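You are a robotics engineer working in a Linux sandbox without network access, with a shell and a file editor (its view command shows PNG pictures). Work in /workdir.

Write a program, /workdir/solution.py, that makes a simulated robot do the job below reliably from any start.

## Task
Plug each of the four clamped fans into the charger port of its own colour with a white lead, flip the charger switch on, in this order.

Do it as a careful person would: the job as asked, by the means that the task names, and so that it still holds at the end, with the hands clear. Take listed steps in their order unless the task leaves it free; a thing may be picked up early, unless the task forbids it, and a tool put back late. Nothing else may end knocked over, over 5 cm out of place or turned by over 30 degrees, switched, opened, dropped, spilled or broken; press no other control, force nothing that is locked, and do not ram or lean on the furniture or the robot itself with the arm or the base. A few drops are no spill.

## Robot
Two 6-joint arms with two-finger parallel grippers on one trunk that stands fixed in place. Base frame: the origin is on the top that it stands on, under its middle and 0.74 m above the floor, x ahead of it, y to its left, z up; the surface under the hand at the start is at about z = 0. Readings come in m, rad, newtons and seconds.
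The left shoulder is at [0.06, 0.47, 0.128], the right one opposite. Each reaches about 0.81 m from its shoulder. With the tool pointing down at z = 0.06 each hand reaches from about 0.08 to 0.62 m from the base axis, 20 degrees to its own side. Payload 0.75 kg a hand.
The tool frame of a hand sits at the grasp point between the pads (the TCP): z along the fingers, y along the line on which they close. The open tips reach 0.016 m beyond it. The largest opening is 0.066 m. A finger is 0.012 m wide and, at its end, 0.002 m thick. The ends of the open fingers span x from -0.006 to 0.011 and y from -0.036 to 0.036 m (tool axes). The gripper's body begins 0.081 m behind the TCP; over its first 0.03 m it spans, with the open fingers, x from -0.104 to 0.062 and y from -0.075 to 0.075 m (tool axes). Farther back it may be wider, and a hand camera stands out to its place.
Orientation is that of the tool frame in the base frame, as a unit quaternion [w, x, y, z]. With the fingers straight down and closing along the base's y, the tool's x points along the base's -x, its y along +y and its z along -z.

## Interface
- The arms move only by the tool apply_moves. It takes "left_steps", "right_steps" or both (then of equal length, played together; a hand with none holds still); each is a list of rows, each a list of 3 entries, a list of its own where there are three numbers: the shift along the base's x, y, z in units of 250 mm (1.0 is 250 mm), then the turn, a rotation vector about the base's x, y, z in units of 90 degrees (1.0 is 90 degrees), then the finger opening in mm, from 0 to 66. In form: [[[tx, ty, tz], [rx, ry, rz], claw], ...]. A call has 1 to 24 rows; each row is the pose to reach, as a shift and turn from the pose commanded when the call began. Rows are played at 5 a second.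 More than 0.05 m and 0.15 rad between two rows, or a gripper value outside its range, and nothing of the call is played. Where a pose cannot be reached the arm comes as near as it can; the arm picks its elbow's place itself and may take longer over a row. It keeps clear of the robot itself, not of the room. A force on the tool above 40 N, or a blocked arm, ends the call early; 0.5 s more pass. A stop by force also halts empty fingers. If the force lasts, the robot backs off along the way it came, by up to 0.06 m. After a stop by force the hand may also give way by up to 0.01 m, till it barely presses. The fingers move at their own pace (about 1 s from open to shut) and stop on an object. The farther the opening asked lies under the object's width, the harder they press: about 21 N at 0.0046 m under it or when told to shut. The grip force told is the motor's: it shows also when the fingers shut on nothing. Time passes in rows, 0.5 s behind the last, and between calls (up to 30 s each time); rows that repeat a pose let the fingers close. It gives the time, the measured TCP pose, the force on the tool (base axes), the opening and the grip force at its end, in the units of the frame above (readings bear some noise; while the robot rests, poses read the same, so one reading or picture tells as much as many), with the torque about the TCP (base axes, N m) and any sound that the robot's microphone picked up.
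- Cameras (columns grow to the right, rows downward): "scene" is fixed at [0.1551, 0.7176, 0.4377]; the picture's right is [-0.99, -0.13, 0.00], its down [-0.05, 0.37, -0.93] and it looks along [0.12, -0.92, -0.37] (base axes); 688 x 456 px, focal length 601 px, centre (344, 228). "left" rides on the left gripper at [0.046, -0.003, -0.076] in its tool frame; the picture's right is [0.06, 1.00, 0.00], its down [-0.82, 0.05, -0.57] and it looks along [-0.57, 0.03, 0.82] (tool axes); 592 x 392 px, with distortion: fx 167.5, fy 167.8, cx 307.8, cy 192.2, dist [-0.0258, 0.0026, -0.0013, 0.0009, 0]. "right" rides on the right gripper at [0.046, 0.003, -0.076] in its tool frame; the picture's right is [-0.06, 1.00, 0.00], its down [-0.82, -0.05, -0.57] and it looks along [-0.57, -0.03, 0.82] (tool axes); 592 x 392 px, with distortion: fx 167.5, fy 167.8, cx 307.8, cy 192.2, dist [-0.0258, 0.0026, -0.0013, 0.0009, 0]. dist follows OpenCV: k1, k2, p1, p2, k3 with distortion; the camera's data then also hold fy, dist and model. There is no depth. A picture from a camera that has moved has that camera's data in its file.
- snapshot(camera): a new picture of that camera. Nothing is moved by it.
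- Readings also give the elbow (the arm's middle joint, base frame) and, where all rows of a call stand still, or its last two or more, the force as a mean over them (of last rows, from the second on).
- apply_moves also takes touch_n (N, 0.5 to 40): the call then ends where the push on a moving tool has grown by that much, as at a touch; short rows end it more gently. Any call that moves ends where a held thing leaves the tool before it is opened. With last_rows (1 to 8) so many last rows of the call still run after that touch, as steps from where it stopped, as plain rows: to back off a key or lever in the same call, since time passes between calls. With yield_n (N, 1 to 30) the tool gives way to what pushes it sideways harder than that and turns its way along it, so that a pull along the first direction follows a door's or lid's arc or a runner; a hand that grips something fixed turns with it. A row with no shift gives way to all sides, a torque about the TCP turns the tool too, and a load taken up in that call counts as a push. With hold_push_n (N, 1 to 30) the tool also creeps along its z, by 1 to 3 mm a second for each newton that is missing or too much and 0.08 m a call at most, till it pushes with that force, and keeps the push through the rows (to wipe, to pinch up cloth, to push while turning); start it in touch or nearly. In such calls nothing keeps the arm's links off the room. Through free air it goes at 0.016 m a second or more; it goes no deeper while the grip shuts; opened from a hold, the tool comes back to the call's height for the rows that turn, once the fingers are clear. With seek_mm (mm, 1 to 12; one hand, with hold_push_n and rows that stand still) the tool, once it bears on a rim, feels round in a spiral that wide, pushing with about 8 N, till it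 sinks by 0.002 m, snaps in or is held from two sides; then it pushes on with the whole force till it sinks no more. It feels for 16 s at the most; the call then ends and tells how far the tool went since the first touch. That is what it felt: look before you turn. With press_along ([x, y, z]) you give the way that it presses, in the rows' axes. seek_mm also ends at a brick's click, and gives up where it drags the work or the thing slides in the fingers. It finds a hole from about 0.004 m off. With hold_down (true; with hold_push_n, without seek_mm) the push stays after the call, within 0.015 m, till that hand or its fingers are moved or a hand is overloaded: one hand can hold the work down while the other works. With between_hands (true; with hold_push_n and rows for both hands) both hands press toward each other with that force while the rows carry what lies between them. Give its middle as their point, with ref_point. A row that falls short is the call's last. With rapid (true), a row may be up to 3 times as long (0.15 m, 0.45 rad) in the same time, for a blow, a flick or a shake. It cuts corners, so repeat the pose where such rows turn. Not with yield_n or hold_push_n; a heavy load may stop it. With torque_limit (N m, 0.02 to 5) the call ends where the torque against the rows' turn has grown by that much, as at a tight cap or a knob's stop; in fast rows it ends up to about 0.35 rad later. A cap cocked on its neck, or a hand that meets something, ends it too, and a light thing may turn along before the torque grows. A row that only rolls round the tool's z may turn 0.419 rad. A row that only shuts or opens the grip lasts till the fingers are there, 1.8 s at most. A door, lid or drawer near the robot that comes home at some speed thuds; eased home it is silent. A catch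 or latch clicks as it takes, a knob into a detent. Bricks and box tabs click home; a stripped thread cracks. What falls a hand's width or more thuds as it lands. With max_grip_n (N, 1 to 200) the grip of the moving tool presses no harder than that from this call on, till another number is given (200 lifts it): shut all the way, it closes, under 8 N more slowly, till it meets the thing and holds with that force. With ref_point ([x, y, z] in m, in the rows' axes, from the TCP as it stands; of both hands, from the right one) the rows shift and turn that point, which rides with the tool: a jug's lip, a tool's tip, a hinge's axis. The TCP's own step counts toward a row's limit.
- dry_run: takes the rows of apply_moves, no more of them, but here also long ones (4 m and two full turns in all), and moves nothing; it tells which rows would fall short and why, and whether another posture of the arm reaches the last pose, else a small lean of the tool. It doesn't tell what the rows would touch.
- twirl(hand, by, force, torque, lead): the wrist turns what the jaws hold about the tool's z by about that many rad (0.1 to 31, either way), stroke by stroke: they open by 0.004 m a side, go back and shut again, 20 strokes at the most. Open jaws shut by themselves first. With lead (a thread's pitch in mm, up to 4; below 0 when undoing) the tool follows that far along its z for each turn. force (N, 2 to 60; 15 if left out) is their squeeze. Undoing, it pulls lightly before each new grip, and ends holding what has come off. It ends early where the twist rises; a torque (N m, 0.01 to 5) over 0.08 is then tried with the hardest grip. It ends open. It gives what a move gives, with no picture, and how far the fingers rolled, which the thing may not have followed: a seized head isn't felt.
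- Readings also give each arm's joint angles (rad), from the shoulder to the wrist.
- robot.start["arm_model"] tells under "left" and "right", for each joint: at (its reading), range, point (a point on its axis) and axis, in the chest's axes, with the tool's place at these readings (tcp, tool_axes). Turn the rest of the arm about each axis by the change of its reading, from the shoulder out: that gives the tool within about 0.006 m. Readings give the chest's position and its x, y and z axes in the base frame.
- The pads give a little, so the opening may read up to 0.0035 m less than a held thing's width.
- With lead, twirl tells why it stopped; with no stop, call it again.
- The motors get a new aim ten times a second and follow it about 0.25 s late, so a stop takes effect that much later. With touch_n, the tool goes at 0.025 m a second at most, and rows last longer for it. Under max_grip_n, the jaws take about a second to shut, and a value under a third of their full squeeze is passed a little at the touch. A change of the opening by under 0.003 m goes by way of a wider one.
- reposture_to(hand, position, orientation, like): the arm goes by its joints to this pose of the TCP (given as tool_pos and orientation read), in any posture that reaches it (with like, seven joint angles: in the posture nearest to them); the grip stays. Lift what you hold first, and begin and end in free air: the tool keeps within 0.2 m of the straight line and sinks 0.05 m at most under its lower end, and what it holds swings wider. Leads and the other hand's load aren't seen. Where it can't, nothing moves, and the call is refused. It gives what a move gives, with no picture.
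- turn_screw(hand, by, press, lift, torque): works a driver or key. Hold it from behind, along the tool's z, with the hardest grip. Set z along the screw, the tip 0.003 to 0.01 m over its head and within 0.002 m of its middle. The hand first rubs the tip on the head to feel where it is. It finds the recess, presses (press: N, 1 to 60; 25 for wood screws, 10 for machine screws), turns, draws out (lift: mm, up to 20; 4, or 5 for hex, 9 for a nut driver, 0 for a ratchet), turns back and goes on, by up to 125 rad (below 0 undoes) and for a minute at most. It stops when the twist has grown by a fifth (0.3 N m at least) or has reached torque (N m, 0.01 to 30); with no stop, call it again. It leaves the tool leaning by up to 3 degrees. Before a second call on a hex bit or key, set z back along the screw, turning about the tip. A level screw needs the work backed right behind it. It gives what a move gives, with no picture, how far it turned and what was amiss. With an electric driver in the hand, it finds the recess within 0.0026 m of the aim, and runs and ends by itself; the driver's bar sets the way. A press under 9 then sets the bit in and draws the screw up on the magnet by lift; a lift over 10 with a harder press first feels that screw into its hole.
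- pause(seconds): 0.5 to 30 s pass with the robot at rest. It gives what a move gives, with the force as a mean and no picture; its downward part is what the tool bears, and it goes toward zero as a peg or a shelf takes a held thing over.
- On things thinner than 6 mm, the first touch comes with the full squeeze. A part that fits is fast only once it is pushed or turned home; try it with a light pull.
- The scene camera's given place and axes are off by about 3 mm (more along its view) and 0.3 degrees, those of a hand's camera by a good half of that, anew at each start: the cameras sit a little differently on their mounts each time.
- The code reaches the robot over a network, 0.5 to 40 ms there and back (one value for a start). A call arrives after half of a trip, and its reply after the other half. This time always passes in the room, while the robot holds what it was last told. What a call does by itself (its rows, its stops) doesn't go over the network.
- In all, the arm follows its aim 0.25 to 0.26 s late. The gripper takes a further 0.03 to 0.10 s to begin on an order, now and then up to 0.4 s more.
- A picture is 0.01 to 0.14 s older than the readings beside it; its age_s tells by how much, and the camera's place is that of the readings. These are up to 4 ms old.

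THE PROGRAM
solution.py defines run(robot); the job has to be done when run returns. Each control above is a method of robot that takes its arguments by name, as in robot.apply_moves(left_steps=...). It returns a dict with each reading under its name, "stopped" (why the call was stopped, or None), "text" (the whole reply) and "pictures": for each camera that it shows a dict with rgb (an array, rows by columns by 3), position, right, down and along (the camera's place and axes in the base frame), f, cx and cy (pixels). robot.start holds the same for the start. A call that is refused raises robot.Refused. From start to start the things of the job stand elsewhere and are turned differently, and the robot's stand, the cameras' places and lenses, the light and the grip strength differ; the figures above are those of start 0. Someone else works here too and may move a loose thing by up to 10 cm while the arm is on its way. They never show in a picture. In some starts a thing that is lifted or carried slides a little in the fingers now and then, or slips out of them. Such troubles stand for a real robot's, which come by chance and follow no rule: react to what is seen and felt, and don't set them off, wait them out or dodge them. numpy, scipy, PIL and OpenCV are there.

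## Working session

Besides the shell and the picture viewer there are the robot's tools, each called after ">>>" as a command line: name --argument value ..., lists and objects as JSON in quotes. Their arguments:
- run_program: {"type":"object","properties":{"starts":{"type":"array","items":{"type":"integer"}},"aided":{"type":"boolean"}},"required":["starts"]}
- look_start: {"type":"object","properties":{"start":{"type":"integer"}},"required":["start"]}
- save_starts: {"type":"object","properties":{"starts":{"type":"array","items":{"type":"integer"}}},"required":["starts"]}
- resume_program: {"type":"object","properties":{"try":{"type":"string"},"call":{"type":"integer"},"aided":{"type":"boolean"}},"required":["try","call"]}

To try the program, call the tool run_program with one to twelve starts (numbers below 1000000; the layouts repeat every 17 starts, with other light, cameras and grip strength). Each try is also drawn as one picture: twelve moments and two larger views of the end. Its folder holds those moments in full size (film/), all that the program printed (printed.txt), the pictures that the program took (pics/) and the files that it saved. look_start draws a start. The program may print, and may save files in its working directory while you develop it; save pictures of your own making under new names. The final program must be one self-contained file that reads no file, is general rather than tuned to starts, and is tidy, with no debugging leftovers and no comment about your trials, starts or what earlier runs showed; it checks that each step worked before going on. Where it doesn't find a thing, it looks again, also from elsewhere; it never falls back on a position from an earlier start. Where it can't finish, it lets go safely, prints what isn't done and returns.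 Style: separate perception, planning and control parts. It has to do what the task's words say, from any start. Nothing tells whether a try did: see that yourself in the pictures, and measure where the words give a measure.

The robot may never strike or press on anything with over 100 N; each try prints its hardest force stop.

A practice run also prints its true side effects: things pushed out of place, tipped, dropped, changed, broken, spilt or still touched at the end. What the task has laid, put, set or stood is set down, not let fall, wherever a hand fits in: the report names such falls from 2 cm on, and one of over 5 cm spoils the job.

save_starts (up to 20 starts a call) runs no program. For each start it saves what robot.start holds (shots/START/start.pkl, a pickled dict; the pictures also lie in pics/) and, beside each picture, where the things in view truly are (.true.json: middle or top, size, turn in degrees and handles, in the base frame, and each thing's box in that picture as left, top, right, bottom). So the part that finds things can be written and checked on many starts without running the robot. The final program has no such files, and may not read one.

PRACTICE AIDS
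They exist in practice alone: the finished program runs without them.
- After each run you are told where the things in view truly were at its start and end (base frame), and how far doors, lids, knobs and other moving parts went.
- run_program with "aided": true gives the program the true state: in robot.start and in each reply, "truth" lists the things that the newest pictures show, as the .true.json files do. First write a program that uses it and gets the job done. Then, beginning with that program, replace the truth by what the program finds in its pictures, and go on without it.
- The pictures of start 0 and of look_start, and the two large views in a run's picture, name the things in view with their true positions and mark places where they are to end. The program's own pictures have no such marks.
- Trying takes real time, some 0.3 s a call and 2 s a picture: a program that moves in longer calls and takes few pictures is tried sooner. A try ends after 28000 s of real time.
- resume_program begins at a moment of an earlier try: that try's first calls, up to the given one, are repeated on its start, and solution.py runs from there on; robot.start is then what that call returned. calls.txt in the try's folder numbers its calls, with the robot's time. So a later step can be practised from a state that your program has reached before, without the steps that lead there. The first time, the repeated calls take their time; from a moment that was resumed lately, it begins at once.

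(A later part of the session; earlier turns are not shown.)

```bash
cd /workdir; ls; wc -l src/*.py dev/*.py; ls runs | tail -30; ls bak tables | head -60
```

```text
bak
dev
exp
pics
runs
shots
solution.py
src
start0
tables
view
   152 src/00_head.py
   180 src/10_shapes.py
   200 src/20_picture.py
   168 src/30_map.py
   104 src/35_rig.py
   229 src/40_table.py
    82 src/60_eyes.py
   329 src/65_plan.py
   212 src/70_arm.py
   315 src/80_job.py
    13 dev/an1.py
    17 dev/an2.py
    31 dev/an3.py
    58 dev/ba.py
     9 dev/build.py
   144 dev/cal.py
    11 dev/col.py
     8 dev/ed.py
    67 dev/fing.py
    18 dev/grab.py
    32 dev/hook.py
    20 dev/joints.py
    82 dev/lib0.py
    14 dev/mont.py
    37 dev/over.py
    16 dev/pics.py
    34 dev/rec.py
    13 dev/show.py
    16 dev/t_3d.py
    13 dev/t_3d2.py
    24 dev/t_cal.py
    10 dev/t_col.py
    19 dev/t_held.py
    22 dev/t_held2.py
    22 dev/t_map.py
    15 dev/t_nudge.py
    23 dev/t_nudge2.py
    14 dev/t_plan.py
    31 dev/t_play.py
    15 dev/t_rig.py
    15 dev/t_spot.py
    29 dev/t_sw.py
     6 dev/t_sw2.py
    17 dev/t_tab.py
    26 dev/tab.py
    50 dev/tri.py
     9 dev/zoom.py
  2971 total
007_start13
007_start5
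007_start8
008_start0
009_start0
009_start17
009_start34
009_start51
010_start0
010_start1
010_start12
011_start0
012_start0
013_start13
013_start2
013_start3
013_start4
013_start5
013_start7
014_start4
015_start10
015_start11
015_start14
015_start15
015_start16
015_start19
015_start22
015_start25
015_start6
015_start9
bak:
src_010
src_013
src_015

tables:
013_start13_027.pkl
013_start13_069.pkl
013_start13_111.pkl
013_start13_181.pkl
013_start13_218.pkl
013_start13_256.pkl
013_start13_288.pkl
013_start13_319.pkl
013_start2_027.pkl
013_start2_065.pkl
013_start2_106.pkl
013_start2_150.pkl
013_start2_163.pkl
013_start2_201.pkl
013_start2_249.pkl
013_start2_283.pkl
013_start2_309.pkl
013_start2_362.pkl
013_start2_430.pkl
013_start2_467.pkl
013_start3_027.pkl
013_start3_068.pkl
013_start3_081.pkl
013_start3_122.pkl
013_start3_162.pkl
013_start3_217.pkl
013_start3_269.pkl
013_start3_298.pkl
013_start3_336.pkl
013_start3_379.pkl
013_start4_027.pkl
013_start4_066.pkl
013_start4_108.pkl
013_start4_148.pkl
013_start4_191.pkl
013_start4_228.pkl
013_start4_267.pkl
013_start4_298.pkl
013_start4_363.pkl
013_start5_027.pkl
013_start5_066.pkl
013_start5_108.pkl
013_start5_165.pkl
013_start7_027.pkl
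013_start7_083.pkl
013_start7_138.pkl
013_start7_195.pkl
013_start7_232.pkl
013_start7_269.pkl
013_start7_308.pkl
013_start7_339.pkl
015_start11_027.pkl
015_start11_040.pkl
015_start11_053.pkl
```

```bash
cd /workdir; cat src/00_head.py src/10_shapes.py src/20_picture.py
```

```text
"""Plug each clamped fan into the charger port of its colour, then switch the charger on.

The hand cameras are fitted to the known shapes of the charger and the fans. That tells where
these stand and calibrates both arms, which then put in one plug after another under sight.
"""
from collections import namedtuple
from dataclasses import dataclass
from itertools import permutations, product

import cv2
import numpy as np
from scipy import ndimage

MM = 0.001
SIDES = ("left", "right")


class Trouble(Exception):
    """A step did not work; the message says what was seen or felt."""


# ======================================================================================
# Geometry
# ======================================================================================

def pose(turn=None, at=(0.0, 0.0, 0.0)):
    out = np.eye(4)
    if turn is not None:
        out[:3, :3] = turn
    out[:3, 3] = at
    return out


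def rotation(vector):
    return cv2.Rodrigues(np.asarray(vector, float))[0]


def rotation_vector(turn):
    return cv2.Rodrigues(np.ascontiguousarray(turn))[0].ravel()


def nearest_rotation(matrix):
    left, _, right = np.linalg.svd(matrix)
    return left @ right


def from_quaternion(quaternion):
    w, axis = quaternion[0], np.asarray(quaternion[1:], float)
    size = np.linalg.norm(axis)
    return rotation(axis / max(size, 1e-12) * 2 * np.arctan2(size, w))


def shift(x=0.0, y=0.0, z=0.0):
    return pose(at=(x, y, z))


def twist(vector):
    """The pose made of a shift (first three numbers) and a rotation vector (last three)."""
    return pose(rotation(vector[3:]), vector[:3])


def untwist(placed):
    return np.r_[placed[:3, 3], rotation_vector(placed[:3, :3])]


def on_table(x, y, heading, z=0.0):
    return pose(rotation((0, 0, heading)), (x, y, z))


def inverse(placed):
    return pose(placed[:3, :3].T, -placed[:3, :3].T @ placed[:3, 3])


def carry(placed, points):
    return np.asarray(points, float) @ placed[:3, :3].T + placed[:3, 3]


def gap(target, start):
    """Shift and rotation vector, in base axes, that take one pose to another."""
    return np.r_[target[:3, 3] - start[:3, 3], rotation_vector(target[:3, :3] @ start[:3, :3].T)]


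def heading_of(placed):
    return np.arctan2(placed[1, 0], placed[0, 0])


def wrap(angle):
    return (angle + np.pi) % (2 * np.pi) - np.pi


def unit(vectors):
    return vectors / (np.linalg.norm(vectors, axis=-1, keepdims=True) + 1e-12)


def hand_pose(at, heading=0.0, lean=0.0):
    """The tool pointing down, leaned so that the fingers point towards the heading."""
    down = np.diag([-1.0, 1.0, -1.0])
    return pose(rotation((0, 0, heading)) @ rotation((0, -lean, 0)) @ down, at)


class Kinematics:
    """One arm's joints, from the model that the robot gives."""

    def __init__(self, model, chest):
        self.used = [k for k, axis in enumerate(model["axis"]) if np.linalg.norm(axis) > 0.5]
        self.zero = np.array(model["at"])[self.used]
        self.limits = np.array(model["range"])[self.used]
        self.points = carry(chest, np.array(model["point"])[self.used])
        self.axes = unit(np.array(model["axis"])[self.used]) @ chest[:3, :3].T
        self.tool = chest @ pose(nearest_rotation(np.array(model["tool_axes"]).T), model["tcp"])

    def _links(self, joints):
        links = [np.eye(4)]
        for axis, point, angle in zip(self.axes, self.points, joints - self.zero):
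            turn = rotation(axis * angle)
            links.append(links[-1] @ pose(turn, point - turn @ point))
        return np.array(links)

    def forward(self, joints):
        return self._links(joints)[-1] @ self.tool

    def jacobian(self, joints):
        links = self._links(joints)
        tool = links[-1] @ self.tool
        axes = np.einsum("kij,kj->ki", links[:-1, :3, :3], self.axes)
        return np.vstack([np.cross(axes, tool[:3, 3] - self._pivots(links)).T, axes.T]), tool

    def _pivots(self, links):
        return np.einsum("kij,kj->ki", links[:-1, :3, :3], self.points) + links[:-1, :3, 3]

    def pivots(self, joints):
        return self._pivots(self._links(joints))

    def solve(self, target, near):
        """Joint angles for a tool pose, found from a nearby posture, and whether they reach it."""
        joints = np.array(near, float)
        for _ in range(25):
            jacobian, tool = self.jacobian(joints)
            miss = gap(target, tool)
            if np.abs(miss).max() < 1e-6:
                return joints, True
            step = np.linalg.solve(jacobian.T @ jacobian + 1e-5 * np.eye(6), jacobian.T @ miss)
            joints = np.clip(joints + step * min(1.0, 0.4 / np.abs(step).max()), *self.limits.T)
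        return joints, False


def read_joints(reply, side, kinematics):
    """An arm's joint angles; the tool's position sharpens their coarse readings."""
    rough = np.array(reply[f"{side}_joint angles"])[kinematics.used]
    jacobian, tool = kinematics.jacobian(rough)
    slopes, miss = jacobian[:3], np.array(reply[f"{side}_tool_pos"]) - tool[:3, 3]
    return rough + slopes.T @ np.linalg.solve(slopes @ slopes.T + 0.01 * np.eye(3), miss)


# ======================================================================================
# Perception: what the things look like
# ======================================================================================

GREEN, WHITE, PINK, PURPLE, YELLOW, BLUE, BROWN, RED, HOLE, BLACK = (1 << k for k in range(10))
COLOURS = {"pink": PINK, "purple": PURPLE, "yellow": YELLOW, "blue": BLUE}
COLOURED = PINK | PURPLE | YELLOW | BLUE

# A straight edge: its ends, a way that leads out of the thing, the radius of its rounding,
# and the colours that may be seen on its inner and outer side.
Edge = namedtuple("Edge", "start end outward radius inside outside")


class Block:
    """A box with rounded edges; what shows of it is its outline."""

    def __init__(self, low, high, radius, inside, outside):
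        self.low, self.high = (np.array(low) + radius) * MM, (np.array(high) - radius) * MM
        self.look = radius * MM, inside, outside

    def edges(self, eye):
        for along, first, second in product(range(3), (-1, 1), (-1, 1)):
            i, j = (along + 1) % 3, (along + 2) % 3
            outward = np.zeros(3)
            outward[[i, j]] = first, second
            start = np.where(outward > 0, self.high, self.low)
            facing = outward * (eye - start) > 0
            if facing[i] != facing[j]:
                end = start.copy()
                start[along], end[along] = self.low[along] + 0.7 * MM, self.high[along] - 0.7 * MM
                yield Edge(start, end, outward, *self.look)

    def covers(self, eye, points):
        """Whether the lines of sight through these points meet the block."""
        margin = self.look[0] + 0.3 * MM
        crossings = (np.array([self.low - margin, self.high + margin])[:, None] - eye) / (points - eye + 1e-12)
        return crossings.min(0).max(1) < crossings.max(0).min(1)


class Outline:
    """The common outline of some blocks."""

    PIECES = 16

    def __init__(self, *blocks):
        self.blocks = blocks

    def edges(self, eye):
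        for block in self.blocks:
            for edge in block.edges(eye):
                ends = np.linspace(edge.start, edge.end, self.PIECES + 1)
                middles = (ends[1:] + ends[:-1]) / 2 + unit(edge.outward) * edge.radius
                free = ~np.any([other.covers(eye, middles) for other in self.blocks if other is not block], axis=0)
                for (run,) in ndimage.find_objects(ndimage.label(free)[0]):
                    yield edge._replace(start=ends[run.start], end=ends[run.stop])


class Patch:
    """A rectangle on a face, given by its middle and two half sides (first x second: outward)."""

    def __init__(self, middle, first, second, inside, outside, corner):
        self.middle, self.first, self.second = (np.array(v) * MM for v in (middle, first, second))
        self.look = 0.0, inside, outside
        self.corner = corner * MM

    def edges(self, eye):
        if unit(eye - self.middle) @ unit(np.cross(self.first, self.second)) < 0.15:
            return
        for sign, (out, along) in product((-1, 1), permutations((self.first, self.second))):
            along = along - unit(along) * self.corner
            middle = self.middle + sign * out
            yield Edge(middle - along, middle + along, sign * out, *self.look)


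class Line:
    """An edge that shows from wherever it is looked at."""

    def __init__(self, start, end, outward, inside, outside, radius=0.0):
        self.edge = Edge(np.array(start) * MM, np.array(end) * MM, np.array(outward, float),
                         radius * MM, inside, outside)

    def edges(self, eye):
        yield self.edge


# Sizes in mm. The charger and a fan have their origin on the table under the middle of the face
# with the sockets, x into that face, z up. A plug has it in the middle of its body, x to its tip.
CHARGER_HALF_WIDTH, CHARGER_DEPTH, CHARGER_HEIGHT = 95.15, 90.4, 59.6
PORT_PLACES, PORT_HEIGHT, PORT_HALF = (63.0, 21.0, -21.0, -63.0), 32.4, (6.55, 2.8)
FAN_SOCKET_HEIGHT, FAN_SOCKET_HALF = 48.9, (4.8, 1.7)
FAN_HALF_WIDTH, FAN_HANDLE_TOP, PLATE_HALF_WIDTH = 21.25, 61.4, 41.8
PLUG_HALF_LENGTH, PLUG_ROUNDING = 13.0, 1.15
SLEEVE_LENGTH, SLEEVE_RADIUS, CABLE_LENGTH = 7.0, 3.0, 330.0
ROCKER_HEIGHT, ROCKER_HALF, BEZEL_HEIGHT, BEZEL_HALF = 64.8, (12.2, 7.7), 60.6, (15.2, 10.35)

PlugKind = namedtuple("PlugKind", "name half_width half_height blade blade_half")
WIDE = PlugKind("wide plug", 8.5, 4.85, 9.0, (6.0, 2.25))
NARROW = PlugKind("narrow plug", 6.5, 4.35, 7.0, (4.2, 1.3))
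KINDS = (NARROW, WIDE)
# A short piece of cable is found and taken much like a plug.
CABLE = PlugKind("cable", 1.9, 1.9, 0.0, None)


def other_end(kind):
    return WIDE if kind is NARROW else NARROW


def charger_shape(port_colours):
    shape = [Block((0, -CHARGER_HALF_WIDTH, 0), (CHARGER_DEPTH, CHARGER_HALF_WIDTH, CHARGER_HEIGHT),
                   3.0, WHITE, GREEN | BROWN)]
    for y, name in zip(PORT_PLACES, port_colours):
        colour = COLOURS[name]
        shape += [
            Patch((0, y, 36.0), (0, 0, 19.6), (0, 18.0, 0), colour, WHITE, 3.0),
            Patch((0, y, PORT_HEIGHT), (0, 0, PORT_HALF[1]), (0, PORT_HALF[0], 0), HOLE, colour, 1.0),
            Patch((9.8, y, CHARGER_HEIGHT), (8.15, 0, 0), (0, 17.9, 0), colour, WHITE, 2.0)]
    return shape


def fan_shape(name):
    colour = COLOURS[name]
    return [
        Patch((0, 0, FAN_SOCKET_HEIGHT), (0, 0, FAN_SOCKET_HALF[1]), (0, FAN_SOCKET_HALF[0], 0),
              HOLE, colour, 0.7),
        Block((0, -FAN_HALF_WIDTH, 36.9), (45, FAN_HALF_WIDTH, FAN_HANDLE_TOP), 5.4,
              colour, GREEN | BROWN | WHITE),
        Block((12.3, -PLATE_HALF_WIDTH, 0), (199, PLATE_HALF_WIDTH, 5.8), 0.0, BROWN, GREEN),
        Line((40.2, -28, 5.8), (40.2, 28, 5.8), (0, 0, -1), WHITE, BROWN)]


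def switch_shape():
    """The switch's bezel and the far end of its rocker, about a point on the table under them."""
    x, y = ROCKER_HALF[0], ROCKER_HALF[1] - 1.5
    return (Block((*-np.array(BEZEL_HALF), CHARGER_HEIGHT), (*BEZEL_HALF, BEZEL_HEIGHT), 0.0, BLACK | HOLE, WHITE),
            Line((x, -y, ROCKER_HEIGHT), (x, y, ROCKER_HEIGHT), (1, 0, 1), RED, BLACK | HOLE | WHITE))


def plug_blocks(kind, behind):
    """A plug's body, its sleeve and its blade."""
    half = np.array([PLUG_HALF_LENGTH, kind.half_width, kind.half_height])
    blade, sleeve = np.array([0, *kind.blade_half]), np.array([0, SLEEVE_RADIUS, SLEEVE_RADIUS])
    return (Block(-half, half, PLUG_ROUNDING, WHITE, behind),
            Block(-sleeve - (half[0] + SLEEVE_LENGTH, 0, 0), sleeve, 0.9 * SLEEVE_RADIUS, WHITE, behind),
            Block(-blade, blade + (half[0] + kind.blade, 0, 0), 0.4, WHITE | COLOURED | BLACK, behind))


def lying_shape(kind):
    if kind is CABLE:
        return [Line((-8, 0, 0), (8, 0, 0), (0, side, 0), WHITE, GREEN, kind.half_width) for side in (-1, 1)]
    return [Outline(*plug_blocks(kind, GREEN))]


def bladeless_shape(kind):
    """A plug seen from behind, in the fingers or in a socket, where its blade hardly shows."""
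    behind = GREEN | BLACK | BROWN | COLOURED
    x, y, z = PLUG_HALF_LENGTH - PLUG_ROUNDING, kind.half_width - 2, kind.half_height - PLUG_ROUNDING
    return [Outline(*plug_blocks(kind, behind)[:2]),
            Line((x, -y, z), (x, y, z), (1, 0, 1), WHITE, behind | WHITE, PLUG_ROUNDING)]


def plug_tip(kind):
    return np.array([(PLUG_HALF_LENGTH + kind.blade) * MM, 0.0, 0.0])


FINGER_TIP_REAR, FINGER_TIP_FRONT = (7.3, 0.0, 16.9), (-1.5, 0.0, 16.8)


def finger_shape(opening):
    """The fingers' outline near their tips, in the tool frame."""
    shape = []
    for side in (-1, 1):
        for start, end, outward in ((FINGER_TIP_REAR, FINGER_TIP_FRONT, (0, -1, 0.3)),
                                    (FINGER_TIP_FRONT, (-20.07, 5.12, -34.31), (-1, -1, 0)),
                                    ((8.35, 2.29, 16.13), (16.48, 20.19, -24.83), (1, 0, 0.3))):
            mirror, apart = np.array([1, side, 1]), np.array([0, side * opening / MM / 2, 0])
            shape.append(Line(start * mirror + apart, end * mirror + apart, outward * mirror,
                              BLACK, GREEN | WHITE | COLOURED))
    return shape


# ======================================================================================
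# Perception: pictures
# ======================================================================================

def white_balance(rgb):
    """Channel gains that make the bright, pale parts of a picture grey."""
    pixels = rgb.reshape(-1, 3).astype(np.float32)
    most, least = pixels.max(1), pixels.min(1)
    pale = pixels[(most - least < 0.27 * most) & (most > 110) & (most < 250)]
    if len(pale) < 200:
        return np.ones(3, np.float32)
    return 1 / np.median(pale / pale.mean(1, keepdims=True), axis=0)


def name_colours(image):
    """For each pixel, the set of colours (as bits) that it may have."""
    hue, sat, val = cv2.split(cv2.cvtColor(cv2.GaussianBlur(image, (0, 0), 0.6) / 255,
                                           cv2.COLOR_RGB2HSV))
    tests = {
        GREEN: (hue > 110) & (hue < 178) & (sat > 0.14) & (val > 0.1),
        WHITE: (sat < 0.16) & (val > 0.3),
        PINK: (hue > 310) & (hue < 356) & (sat > 0.16) & (sat < 0.6) & (val > 0.28),
        PURPLE: (hue > 235) & (hue < 290) & (sat > 0.16) & (val > 0.25),
        YELLOW: (hue > 42) & (hue < 72) & (sat > 0.3) & (val > 0.28),
        BLUE: (hue > 188) & (hue < 222) & (sat > 0.28) & (val > 0.25),
        BROWN: ((hue < 38) | (hue > 352)) & (sat > 0.22) & (val < 0.6) & (val > 0.08),
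        RED: ((hue < 14) | (hue > 348)) & (sat > 0.58) & (val > 0.35),
        HOLE: val < 0.6 * cv2.dilate(val, np.ones((9, 9))),
        BLACK: (val < 0.3) & (sat < 0.45)}
    names = np.zeros(hue.shape, np.int16)
    for colour, passed in tests.items():
        names[passed] |= colour
    return names


def paleness(image):
    """For each pixel, from 0 to 1, how far it stands out white from the table round it."""
    least = image.min(2)
    ground = cv2.morphologyEx(cv2.GaussianBlur(least, (0, 0), 1.0), cv2.MORPH_OPEN, np.ones((51, 51)))
    contrast = (least - cv2.blur(ground, (15, 15))) / (least + 30)
    return np.clip(2.2 * contrast - 0.35, 0, 1) * np.clip(4.0 * least / (image.max(2) + 1) - 1.6, 0, 1)


# Model points (in the thing's own frame) matched to edges in a picture: where each edge was
# found, its normal in the picture, and how many points were looked for.
Matches = namedtuple("Matches", "points pixels normals tried")


class Picture:
    """One picture, with the camera's pose as read and as it is believed to be."""

    def __init__(self, data, gains):
        self.image = data["rgb"].astype(np.float32) * gains.astype(np.float32)
        self.colours, self.pale = name_colours(self.image), paleness(self.image)
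        self.read_pose = pose(nearest_rotation(np.c_[data["right"], data["down"], data["along"]]),
                              data["position"])
        self.pose = self.read_pose
        self.focal = np.array([data["f"], data.get("fy", data["f"])], float)
        self.centre = np.array([data["cx"], data["cy"]], float)
        self.distortion = np.array(data.get("dist", np.zeros(5)), float)
        self.size = np.array(self.colours.shape[::-1])

    def depth(self, points):
        return (points - self.pose[:3, 3]) @ self.pose[:3, 2]

    def project(self, points):
        local = (points - self.pose[:3, 3]) @ self.pose[:3, :3]
        flat = np.clip(local[..., :2] / np.maximum(local[..., 2:], 1e-4), -3, 3)
        x, y = flat[..., 0], flat[..., 1]
        k1, k2, p1, p2, k3 = self.distortion
        r2 = x * x + y * y
        scale = 1 + r2 * (k1 + r2 * (k2 + r2 * k3))
        return np.stack([x * scale + 2 * p1 * x * y + p2 * (r2 + 2 * x * x),
                         y * scale + p1 * (r2 + 2 * y * y) + 2 * p2 * x * y], -1) * self.focal + self.centre

    def inside(self, points, border=4):
        pixels = self.project(points)
        return (self.depth(points) > 0.02) & (pixels > border).all(-1) & (pixels < self.size - 1 - border).all(-1)

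    def pixel_size(self, point):
        """How many metres a pixel spans at a point."""
        return self.depth(point) / self.focal[0]

    def on_plane(self, pixels, height):
        """Where the rays through these pixels meet a level plane."""
        matrix = np.array([[self.focal[0], 0, self.centre[0]], [0, self.focal[1], self.centre[1]], [0, 0, 1]])
        flat = cv2.undistortPoints(np.array(pixels, float).reshape(-1, 1, 2), matrix, self.distortion)[:, 0]
        rays = np.c_[flat, np.ones(len(flat))] @ self.pose[:3, :3].T
        return self.pose[:3, 3] + rays * ((height - self.pose[2, 3]) / np.minimum(rays[:, 2:], -1e-6))

    def sample(self, layer, points, smooth=cv2.INTER_NEAREST):
        """A layer's values where a 2-D array of points shows; 0 outside the picture."""
        pixels = np.where(self.depth(points)[..., None] > 0.02, self.project(points), -9).astype(np.float32)
        return cv2.remap(layer, pixels[..., 0], pixels[..., 1], smooth)

    def slopes(self, points, normals):
        """How fast each point's image crosses its edge as the point moves (pixels per metre)."""
        here = self.project(points)
        return np.stack([((self.project(points + step) - here) * normals).sum(1) / 1e-5
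                         for step in 1e-5 * np.eye(3)], 1)

    def match(self, shape, placed, reach, spacing=2.5):
        """Look for a shape's edges within `reach` pixels of where it is expected."""
        eye = carry(inverse(placed), self.pose[:3, 3])
        edges = [edge for part in shape for edge in part.edges(eye)]
        if not edges:
            return Matches(np.zeros((0, 3)), np.zeros((0, 2)), np.zeros((0, 2)), 0)
        start, end, outward, radius, inside, outside = map(np.array, zip(*edges))
        lengths = np.linalg.norm(self.project(carry(placed, start)) - self.project(carry(placed, end)), axis=1)
        counts = np.clip(lengths / spacing, 1, 30).astype(int)
        which = np.repeat(np.arange(len(edges)), counts)
        part = np.concatenate([(np.arange(count) + 0.5) / count for count in counts])
        along = (end - start)[which]
        points = start[which] + along * part[:, None]
        across = unit(np.cross(along, points - eye))
        across *= np.sign((across * outward[which]).sum(1))[:, None]
        points = points + across * radius[which, None]

        pixels = self.project(carry(placed, points))
        tangent = unit(self.project(carry(placed, points + 0.01 * along)) - pixels)
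        normals = np.c_[tangent[:, 1], -tangent[:, 0]]
        outwards = self.project(carry(placed, points + 1e-4 * across)) - pixels
        normals *= np.sign((outwards * normals).sum(1))[:, None]
        offsets, found = self._find_steps(pixels, normals, inside[which], outside[which], reach)
        shown = self.inside(carry(placed, points))
        found &= shown
        return Matches(points[found], (pixels + normals * offsets[:, None])[found], normals[found], shown.sum())

    def _find_steps(self, pixels, normals, inside, outside, reach):
        """Along each normal, the sharpest nearby step from the inner to the outer colour."""
        offsets = np.arange(-reach - 3, reach + 3.01, 0.5)
        lines = (pixels[:, None] + normals[:, None] * offsets[None, :, None]).astype(np.float32)
        values = cv2.remap(self.image, lines[..., 0], lines[..., 1], cv2.INTER_CUBIC)
        names = cv2.remap(self.colours, lines[..., 0], lines[..., 1], cv2.INTER_NEAREST)
        steep = np.zeros(names.shape)
        steep[:, 2:-2] = np.linalg.norm(values[:, 4:] - values[:, :-4], axis=2)

        def moved(rows, by):
            return rows[..., 6 + by:len(offsets) - 6 + by]

        before, here, after = moved(steep, -1), moved(steep, 0), moved(steep, 1)
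        fits = (moved(names, -2) | moved(names, -3) | moved(names, -4)) & inside[:, None] > 0
        fits &= (moved(names, 3) | moved(names, 4) | moved(names, 5)) & outside[:, None] > 0
        fits &= (here >= before) & (here > after) & (here > 12)
        score = fits * here * np.exp(-(moved(offsets, 0) / reach) ** 2)
        best = np.arange(len(score)), score.argmax(1)
        bend = np.minimum(before[best] - 2 * here[best] + after[best], -1e-6)
        fine = np.clip(0.25 * (before[best] - after[best]) / bend, -0.25, 0.25)
        return moved(offsets, 0)[best[1]] + fine, score[best] > 0

    def misses(self, matches, placed):
        """For each match, how far (pixels) the found edge lies beyond the model's."""
        return ((matches.pixels - self.project(carry(placed, matches.points))) * matches.normals).sum(1)


def edge_weights(misses, reach):
    """Weights (1 / pixels squared) that let stray matches count for little."""
    scale = max(0.4, reach / 5)
    return 1 / (1 + (misses / scale) ** 2) / (1.5 * scale) ** 2


def narrowing(reach):
    """Search ranges, in pixels, from a given one down to the finest."""
    ranges = []
    while reach > 2.6:
        ranges.append(round(reach * 2) / 2)
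        reach *= 0.6
    return ranges + [2.0, 2.0]


# A fitted pose, the share of the looked-for edge points that agree with it, and their number.
Fit = namedtuple("Fit", "pose share count")


def fit_pose(pictures, shape, expected, spread, reach, start=None):
    """Fit a shape to some pictures; `spread` is the doubt in its pose, in its own axes."""
    stiffness = np.diag(1 / np.asarray(spread, float) ** 2)
    change = np.zeros(6) if start is None else untwist(inverse(expected) @ start)
    for now in narrowing(reach):
        matched = [picture.match(shape, expected @ twist(change), now, spacing=1.5) for picture in pictures]
        for _ in range(3):
            placed, information, pull = expected @ twist(change), stiffness.copy(), -stiffness @ change
            for picture, matches in zip(pictures, matched):
                misses = picture.misses(matches, placed)
                slopes = picture.slopes(carry(placed, matches.points), matches.normals) @ expected[:3, :3]
                rows = np.c_[slopes, np.cross(matches.points @ rotation(change[3:]).T, slopes)]
                weighted = rows.T * edge_weights(misses, now)
                information += weighted @ rows
                pull += weighted @ misses
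            change = change + np.linalg.solve(information, pull)
    placed = expected @ twist(change)
    good = sum(np.exp(-(picture.misses(matches, placed) / 0.9) ** 2).sum()
               for picture, matches in zip(pictures, matched))
    return Fit(placed, good / max(sum(matches.tried for matches in matched), 1), good)


def best_fit(fits):
    return max(fits, key=lambda fit: fit.share)
```

```bash
cd /workdir; cat src/30_map.py src/35_rig.py
```

```text
# ======================================================================================
# Perception: where the fixed things stand, and where the hands truly are
# ======================================================================================

class Calibration:
    """A Kalman filter over the arms' errors and the places of the charger and the fans.

    An arm's error is an offset of its foot, of each joint and of its hand, and a small rest that
    changes with the posture.
    """

    FOOT, JOINTS, HAND, REST = (slice(6 * k, 6 * k + 6) for k in range(4))
    ARM_SPREAD = np.repeat([8 * MM, 0.012, 0.03, 0.045, 1.5 * MM, 0.01, 0.3 * MM, 0.0025], 3)
    THING_SPREAD = np.array([0.04, 0.04, 0.15])
    THINGS = ("charger", *COLOURS)

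    def __init__(self, kinematics):
        self.kinematics = kinematics
        self.index = {side: np.arange(24) + 24 * k for k, side in enumerate(SIDES)}
        self.index.update({name: np.arange(3) + 48 + 3 * k for k, name in enumerate(self.THINGS)})
        self.state = np.zeros(48 + 3 * len(self.THINGS))
        self.mean = self.state.copy()
        spread = np.r_[self.ARM_SPREAD, self.ARM_SPREAD, np.tile(self.THING_SPREAD, len(self.THINGS))]
        self.covariance = np.diag(spread ** 2)
        self.mounts, self.shapes, self.last_joints = {}, {}, {}
        self.confirmed = set()
        self.ports = None

    def remount(self, side, mount):
        """Take a better place of the camera on its hand; the camera itself stays where it is."""
        hand = self.index[side][self.HAND]
        self.state[hand] = self.mean[hand] = untwist(twist(self.state[hand]) @ self.mounts[side] @ inverse(mount))
        self.mounts[side] = mount

    def anchor(self):
        """Take the charger's place as exact, so that all that is measured later refers to it."""
        index = self.index["charger"]
        shared = self.covariance[:, index]
        self.covariance = self.covariance - shared @ np.linalg.solve(shared[index] + 1e-10 * np.eye(3), shared.T)

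    def add(self, name, shape, place):
        """Begin, or begin anew, to follow a thing from a rough place."""
        index = self.index[name]
        self.shapes[name] = shape
        self.state[index] = self.mean[index] = place
        self.covariance[index, :] = self.covariance[:, index] = 0.0
        self.covariance[index, index] = self.THING_SPREAD ** 2

    def thing(self, name):
        return on_table(*self.state[self.index[name]])

    def socket(self, colour, kind):
        """The mouth of the socket that takes this colour's plug of this kind; x points into it."""
        if kind is NARROW:
            return self.thing(colour) @ shift(z=FAN_SOCKET_HEIGHT * MM)
        return self.thing("charger") @ shift(y=PORT_PLACES[self.ports.index(colour)] * MM, z=PORT_HEIGHT * MM)

    def seat(self, colour, kind):
        """The pose of a plug that is home in that socket."""
        return self.socket(colour, kind) @ shift(x=-PLUG_HALF_LENGTH * MM)

    def _foot(self, side, errors):
        shoulder = shift(*self.kinematics[side].points[1])
        return shoulder @ twist(errors[self.FOOT]) @ inverse(shoulder)

    def _hand(self, side, joints, errors):
        return (self._foot(side, errors) @ self.kinematics[side].forward(joints + errors[self.JOINTS])
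                @ twist(errors[self.HAND] + errors[self.REST]))

    def hand(self, side, joints):
        """Where the hand truly is at these joint readings."""
        return self._hand(side, joints, self.state[self.index[side]])

    def joints(self, side, target, near):
        """The joint readings at which the hand truly has this pose, and whether there are any."""
        errors = self.state[self.index[side]]
        plain = inverse(self._foot(side, errors)) @ target @ inverse(twist(errors[self.HAND] + errors[self.REST]))
        joints, reached = self.kinematics[side].solve(plain, near + errors[self.JOINTS])
        return joints - errors[self.JOINTS], reached

    def _camera(self, picture):
        """Set the picture's pose from the state; give how each of the arm's errors moves it."""
        errors, mount = self.state[self.index[picture.side]], self.mounts[picture.side]
        picture.hand = self._hand(picture.side, picture.joints, errors)
        picture.pose = picture.hand @ mount
        return np.array([gap(self._hand(picture.side, picture.joints, errors + step) @ mount, picture.pose)
                         for step in 1e-4 * np.eye(24)]).T / 1e-4

    def place(self, picture):
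        picture.hand = self.hand(picture.side, picture.joints)
        picture.pose = picture.hand @ self.mounts[picture.side]

    def _rows(self, picture, camera, name, matches):
        """The misses of a thing's matches and how they depend on the state."""
        placed = self.thing(name)
        points = carry(placed, matches.points)
        slopes = picture.slopes(points, matches.normals)
        rows = np.zeros((len(points), len(self.state)))
        rows[:, self.index[picture.side]] = np.c_[-slopes, np.cross(slopes, points - picture.pose[:3, 3])] @ camera
        rows[:, self.index[name]] = np.c_[slopes[:, :2], np.cross(points - placed[:3, 3], slopes)[:, 2]]
        return picture.misses(matches, placed), rows

    def _age(self, picture):
        """Let the posture-bound rest fade by how far the arm has moved since its last picture."""
        moved = np.abs(picture.joints - self.last_joints.get(picture.side, picture.joints)).max()
        self.last_joints[picture.side] = picture.joints
        kept = 0.95 * np.exp(-moved / 0.4)
        rest = self.index[picture.side][self.REST]
        self.state[rest] *= kept
        self.mean[rest] *= kept
        self.covariance[rest, :] *= kept
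        self.covariance[:, rest] *= kept
        self.covariance[rest, rest] += (1 - kept ** 2) * self.ARM_SPREAD[self.REST] ** 2

    def _settle(self, picture, groups, prior, steps):
        """Fit the state to groups of (thing, matches, reach). Give its information matrix."""
        for _ in range(steps):
            camera = self._camera(picture)
            information, pull = prior.copy(), prior @ (self.mean - self.state)
            for name, matches, reach in groups:
                misses, rows = self._rows(picture, camera, name, matches)
                weighted = rows.T * edge_weights(misses, reach)
                information += weighted @ rows
                pull += weighted @ misses
            self.state = self.state + np.linalg.solve(information, pull)
        return information

    def learn(self, picture, reach, sightings=None):
        """Take in a picture and set its pose. Give whether enough of its edges agreed.

        `sightings` are rough matches that tell which thing is which before the edges are sought.
        """
        self._age(picture)
        before, prior = self.state.copy(), np.linalg.inv(self.covariance)
        rough = [(name, matches, 25.0) for name, matches in (sightings or {}).items()]
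        if rough:
            self._settle(picture, rough, prior, 5)
        for now in narrowing(reach):
            self.place(picture)
            edges = [(name, picture.match(shape, self.thing(name), now), now) for name, shape in self.shapes.items()]
            information = self._settle(picture, edges + rough, prior, 2)
        self.place(picture)
        good = {name: (np.abs(picture.misses(matches, self.thing(name))) < 0.8).sum() for name, matches, _ in edges}
        picture.surprise = (self.state - self.mean) @ prior @ (self.state - self.mean)
        picture.good = sum(good.values())
        if picture.good < max(25, 0.55 * sum(len(matches.points) for _, matches, _ in edges)) or picture.surprise > 120:
            self.state = before
            self.place(picture)
            return False
        self.mean, self.covariance = self.state.copy(), np.linalg.inv(information)
        self.confirmed |= {name for name, matches, _ in edges if good[name] > max(35, 0.35 * matches.tried)}
        return True


def camera_mount(pictures, nominal):
    """Where a camera truly sits on its hand, from the fingers' outline in its pictures."""
    found = []
    for picture in pictures:
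        kept, picture.pose = picture.pose, nominal
        fit = fit_pose([picture], finger_shape(picture.opening), np.eye(4), [2 * MM] * 3 + [0.003] * 3, 10)
        picture.pose = kept
        if fit.count >= 60:
            found.append(untwist(fit.pose))
    if not found:
        raise Trouble("the fingers don't show in the hand camera's pictures")
    return inverse(twist(np.median(found, axis=0))) @ nominal


# ======================================================================================
# Perception: finding the charger and the fans by their colours
# ======================================================================================

# A level rectangle of a thing (mm, its own frame) and a colour that it has or lacks.
Swatch = namedtuple("Swatch", "x y z half_x half_y colour has")


def swatches_of(name):
    if name == "charger":
        return ([Swatch(9, y, 60, 6, 12, COLOURED, True) for y in PORT_PLACES]
                + [Swatch(0, y, 36, 3, 33, COLOURED, True) for y in (-42, 42)]
                + [Swatch(33, 0, 60, 9, 81, WHITE, True), Swatch(0, 0, 6, 3, 81, WHITE, True),
                   Swatch(-12, 0, 6, 3, 81, GREEN, True), Swatch(12, 93, 60, 6, 3, COLOURED, False),
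                   Swatch(12, -93, 60, 6, 3, COLOURED, False)])
    colour = COLOURS[name]
    return [Swatch(18, 0, 60, 15, 15, colour, True), Swatch(0, 0, 42, 3, 12, colour, True),
            Swatch(-9, 0, 36, 6, 15, colour, False), Swatch(24, 33, 60, 9, 6, colour, False),
            Swatch(24, -33, 60, 9, 6, colour, False), Swatch(51, 0, 60, 3, 15, colour, False),
            Swatch(78, 0, 60, 9, 15, colour | BLACK, True), Swatch(24, 0, 6, 9, 36, BROWN | colour, True),
            Swatch(21, 0, 6, 6, 39, GREEN, False)]


def search_table(picture, names):
    """For each thing, how well its swatches fit (0 to 1) at their best place, and that place."""
    cell = 3
    xs, ys = np.arange(200, 750, cell), np.arange(-700, 700, cell)
    best = {name: (0.0, None) for name in names}
    for heading in np.radians([0, -8, 8, -18, 18]):
        turn = on_table(0, 0, heading)
        layers = {}
        for name in names:
            logs, swatches = 0.0, swatches_of(name)
            for x, y, z, half_x, half_y, colour, has in swatches:
                if z not in layers:
                    grid = np.stack(np.meshgrid(xs, ys, [z], indexing="ij"), -1)[:, :, 0]
                    layers[z] = picture.sample(picture.colours, carry(turn, grid * MM))
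                size = half_y // cell * 2 + 1, half_x // cell * 2 + 1
                share = cv2.blur((layers[z] & colour > 0).astype(np.float32), size)
                logs = logs + np.roll(np.log(0.02 + (share if has else 1 - share)), (-x // cell, -y // cell), (0, 1))
            score = cv2.GaussianBlur(np.exp(logs / len(swatches)), (0, 0), 0.7) - 0.05 * abs(heading)
            i, j = np.unravel_index(score.argmax(), score.shape)
            if score[i, j] > best[name][0]:
                best[name] = score[i, j], np.r_[carry(turn, (xs[i] * MM, ys[j] * MM, 0))[:2], heading]
    return best


def port_colours(picture, place):
    """The ports' colours, in the order of PORT_PLACES."""
    patch = np.stack(np.meshgrid(np.arange(3, 16), np.arange(-12, 13), [CHARGER_HEIGHT]), -1)[:, :, 0]
    seen = [picture.sample(picture.colours, carry(on_table(*place), (patch + (0, y, 0)) * MM)) for y in PORT_PLACES]
    return max(permutations(COLOURS),
               key=lambda order: sum((names & COLOURS[name] > 0).sum() for names, name in zip(seen, order)))


def read_switch(picture, charger):
    """The place of the charger's red rocker and whether it is on, that is, down at its far end.

    None if it doesn't show.
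    """
    xs, ys = np.arange(25, CHARGER_DEPTH), np.arange(-CHARGER_HALF_WIDTH, CHARGER_HALF_WIDTH)
    grid = np.stack(np.meshgrid(xs, ys, [ROCKER_HEIGHT]), -1)[:, :, 0] * MM
    red = picture.sample(picture.colours, carry(charger, grid)) & RED > 0
    if red.sum() < 2.5 * np.prod(ROCKER_HALF):
        return None
    bezel, far_end = switch_shape()
    expected = charger @ shift(*np.median(grid[red], axis=0)[:2])
    fit = fit_pose([picture], [bezel], expected, (3 * MM, 2 * MM, 0.1 * MM, 0.001, 0.001, 0.01), 5.0)
    matches = picture.match([far_end], fit.pose, 7.0, spacing=1.0)
    if fit.share < 0.3 or len(matches.points) < 4:
        return None
    raised = np.median(picture.misses(matches, fit.pose)) * picture.pixel_size(fit.pose[:3, 3])
    note(" switch", round(fit.share, 2), (inverse(charger) @ fit.pose)[:3, 3].round(4), len(matches.points), round(raised * 1000, 2))
    return fit.pose, raised < 0


def sighting(picture, place, points):
    """Rough matches that pin some points of a thing to where they show at this place."""
    points = np.repeat(np.array(points) * MM, 2, axis=0)
    normals = np.tile(np.eye(2), (len(points) // 2, 1))
    return Matches(points, picture.project(carry(on_table(*place), points)), normals, len(points))


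def spot_rig(picture, calibration):
    """Find the charger and the fans in a picture; add new ones to the calibration."""
    found = search_table(picture, calibration.THINGS)
    score, place = found.pop("charger")
    sightings = {}
    if score > 0.72:
        if "charger" not in calibration.shapes:
            calibration.ports = port_colours(picture, place)
            calibration.add("charger", charger_shape(calibration.ports), place)
        sightings["charger"] = sighting(picture, place, [(10, y, CHARGER_HEIGHT) for y in PORT_PLACES] * 3)
    if "charger" not in calibration.shapes:
        return sightings
    charger = calibration.thing("charger")
    for name, (score, place) in found.items():
        if score > 0.85 and abs(carry(inverse(charger), (*place[:2], 0))[1]) > CHARGER_HALF_WIDTH * MM:
            if name not in calibration.confirmed:
                calibration.add(name, fan_shape(name), (*place[:2], heading_of(charger)))
            sightings[name] = sighting(picture, place, [(15, 0, FAN_HANDLE_TOP)] * 4)
    return sightings
```

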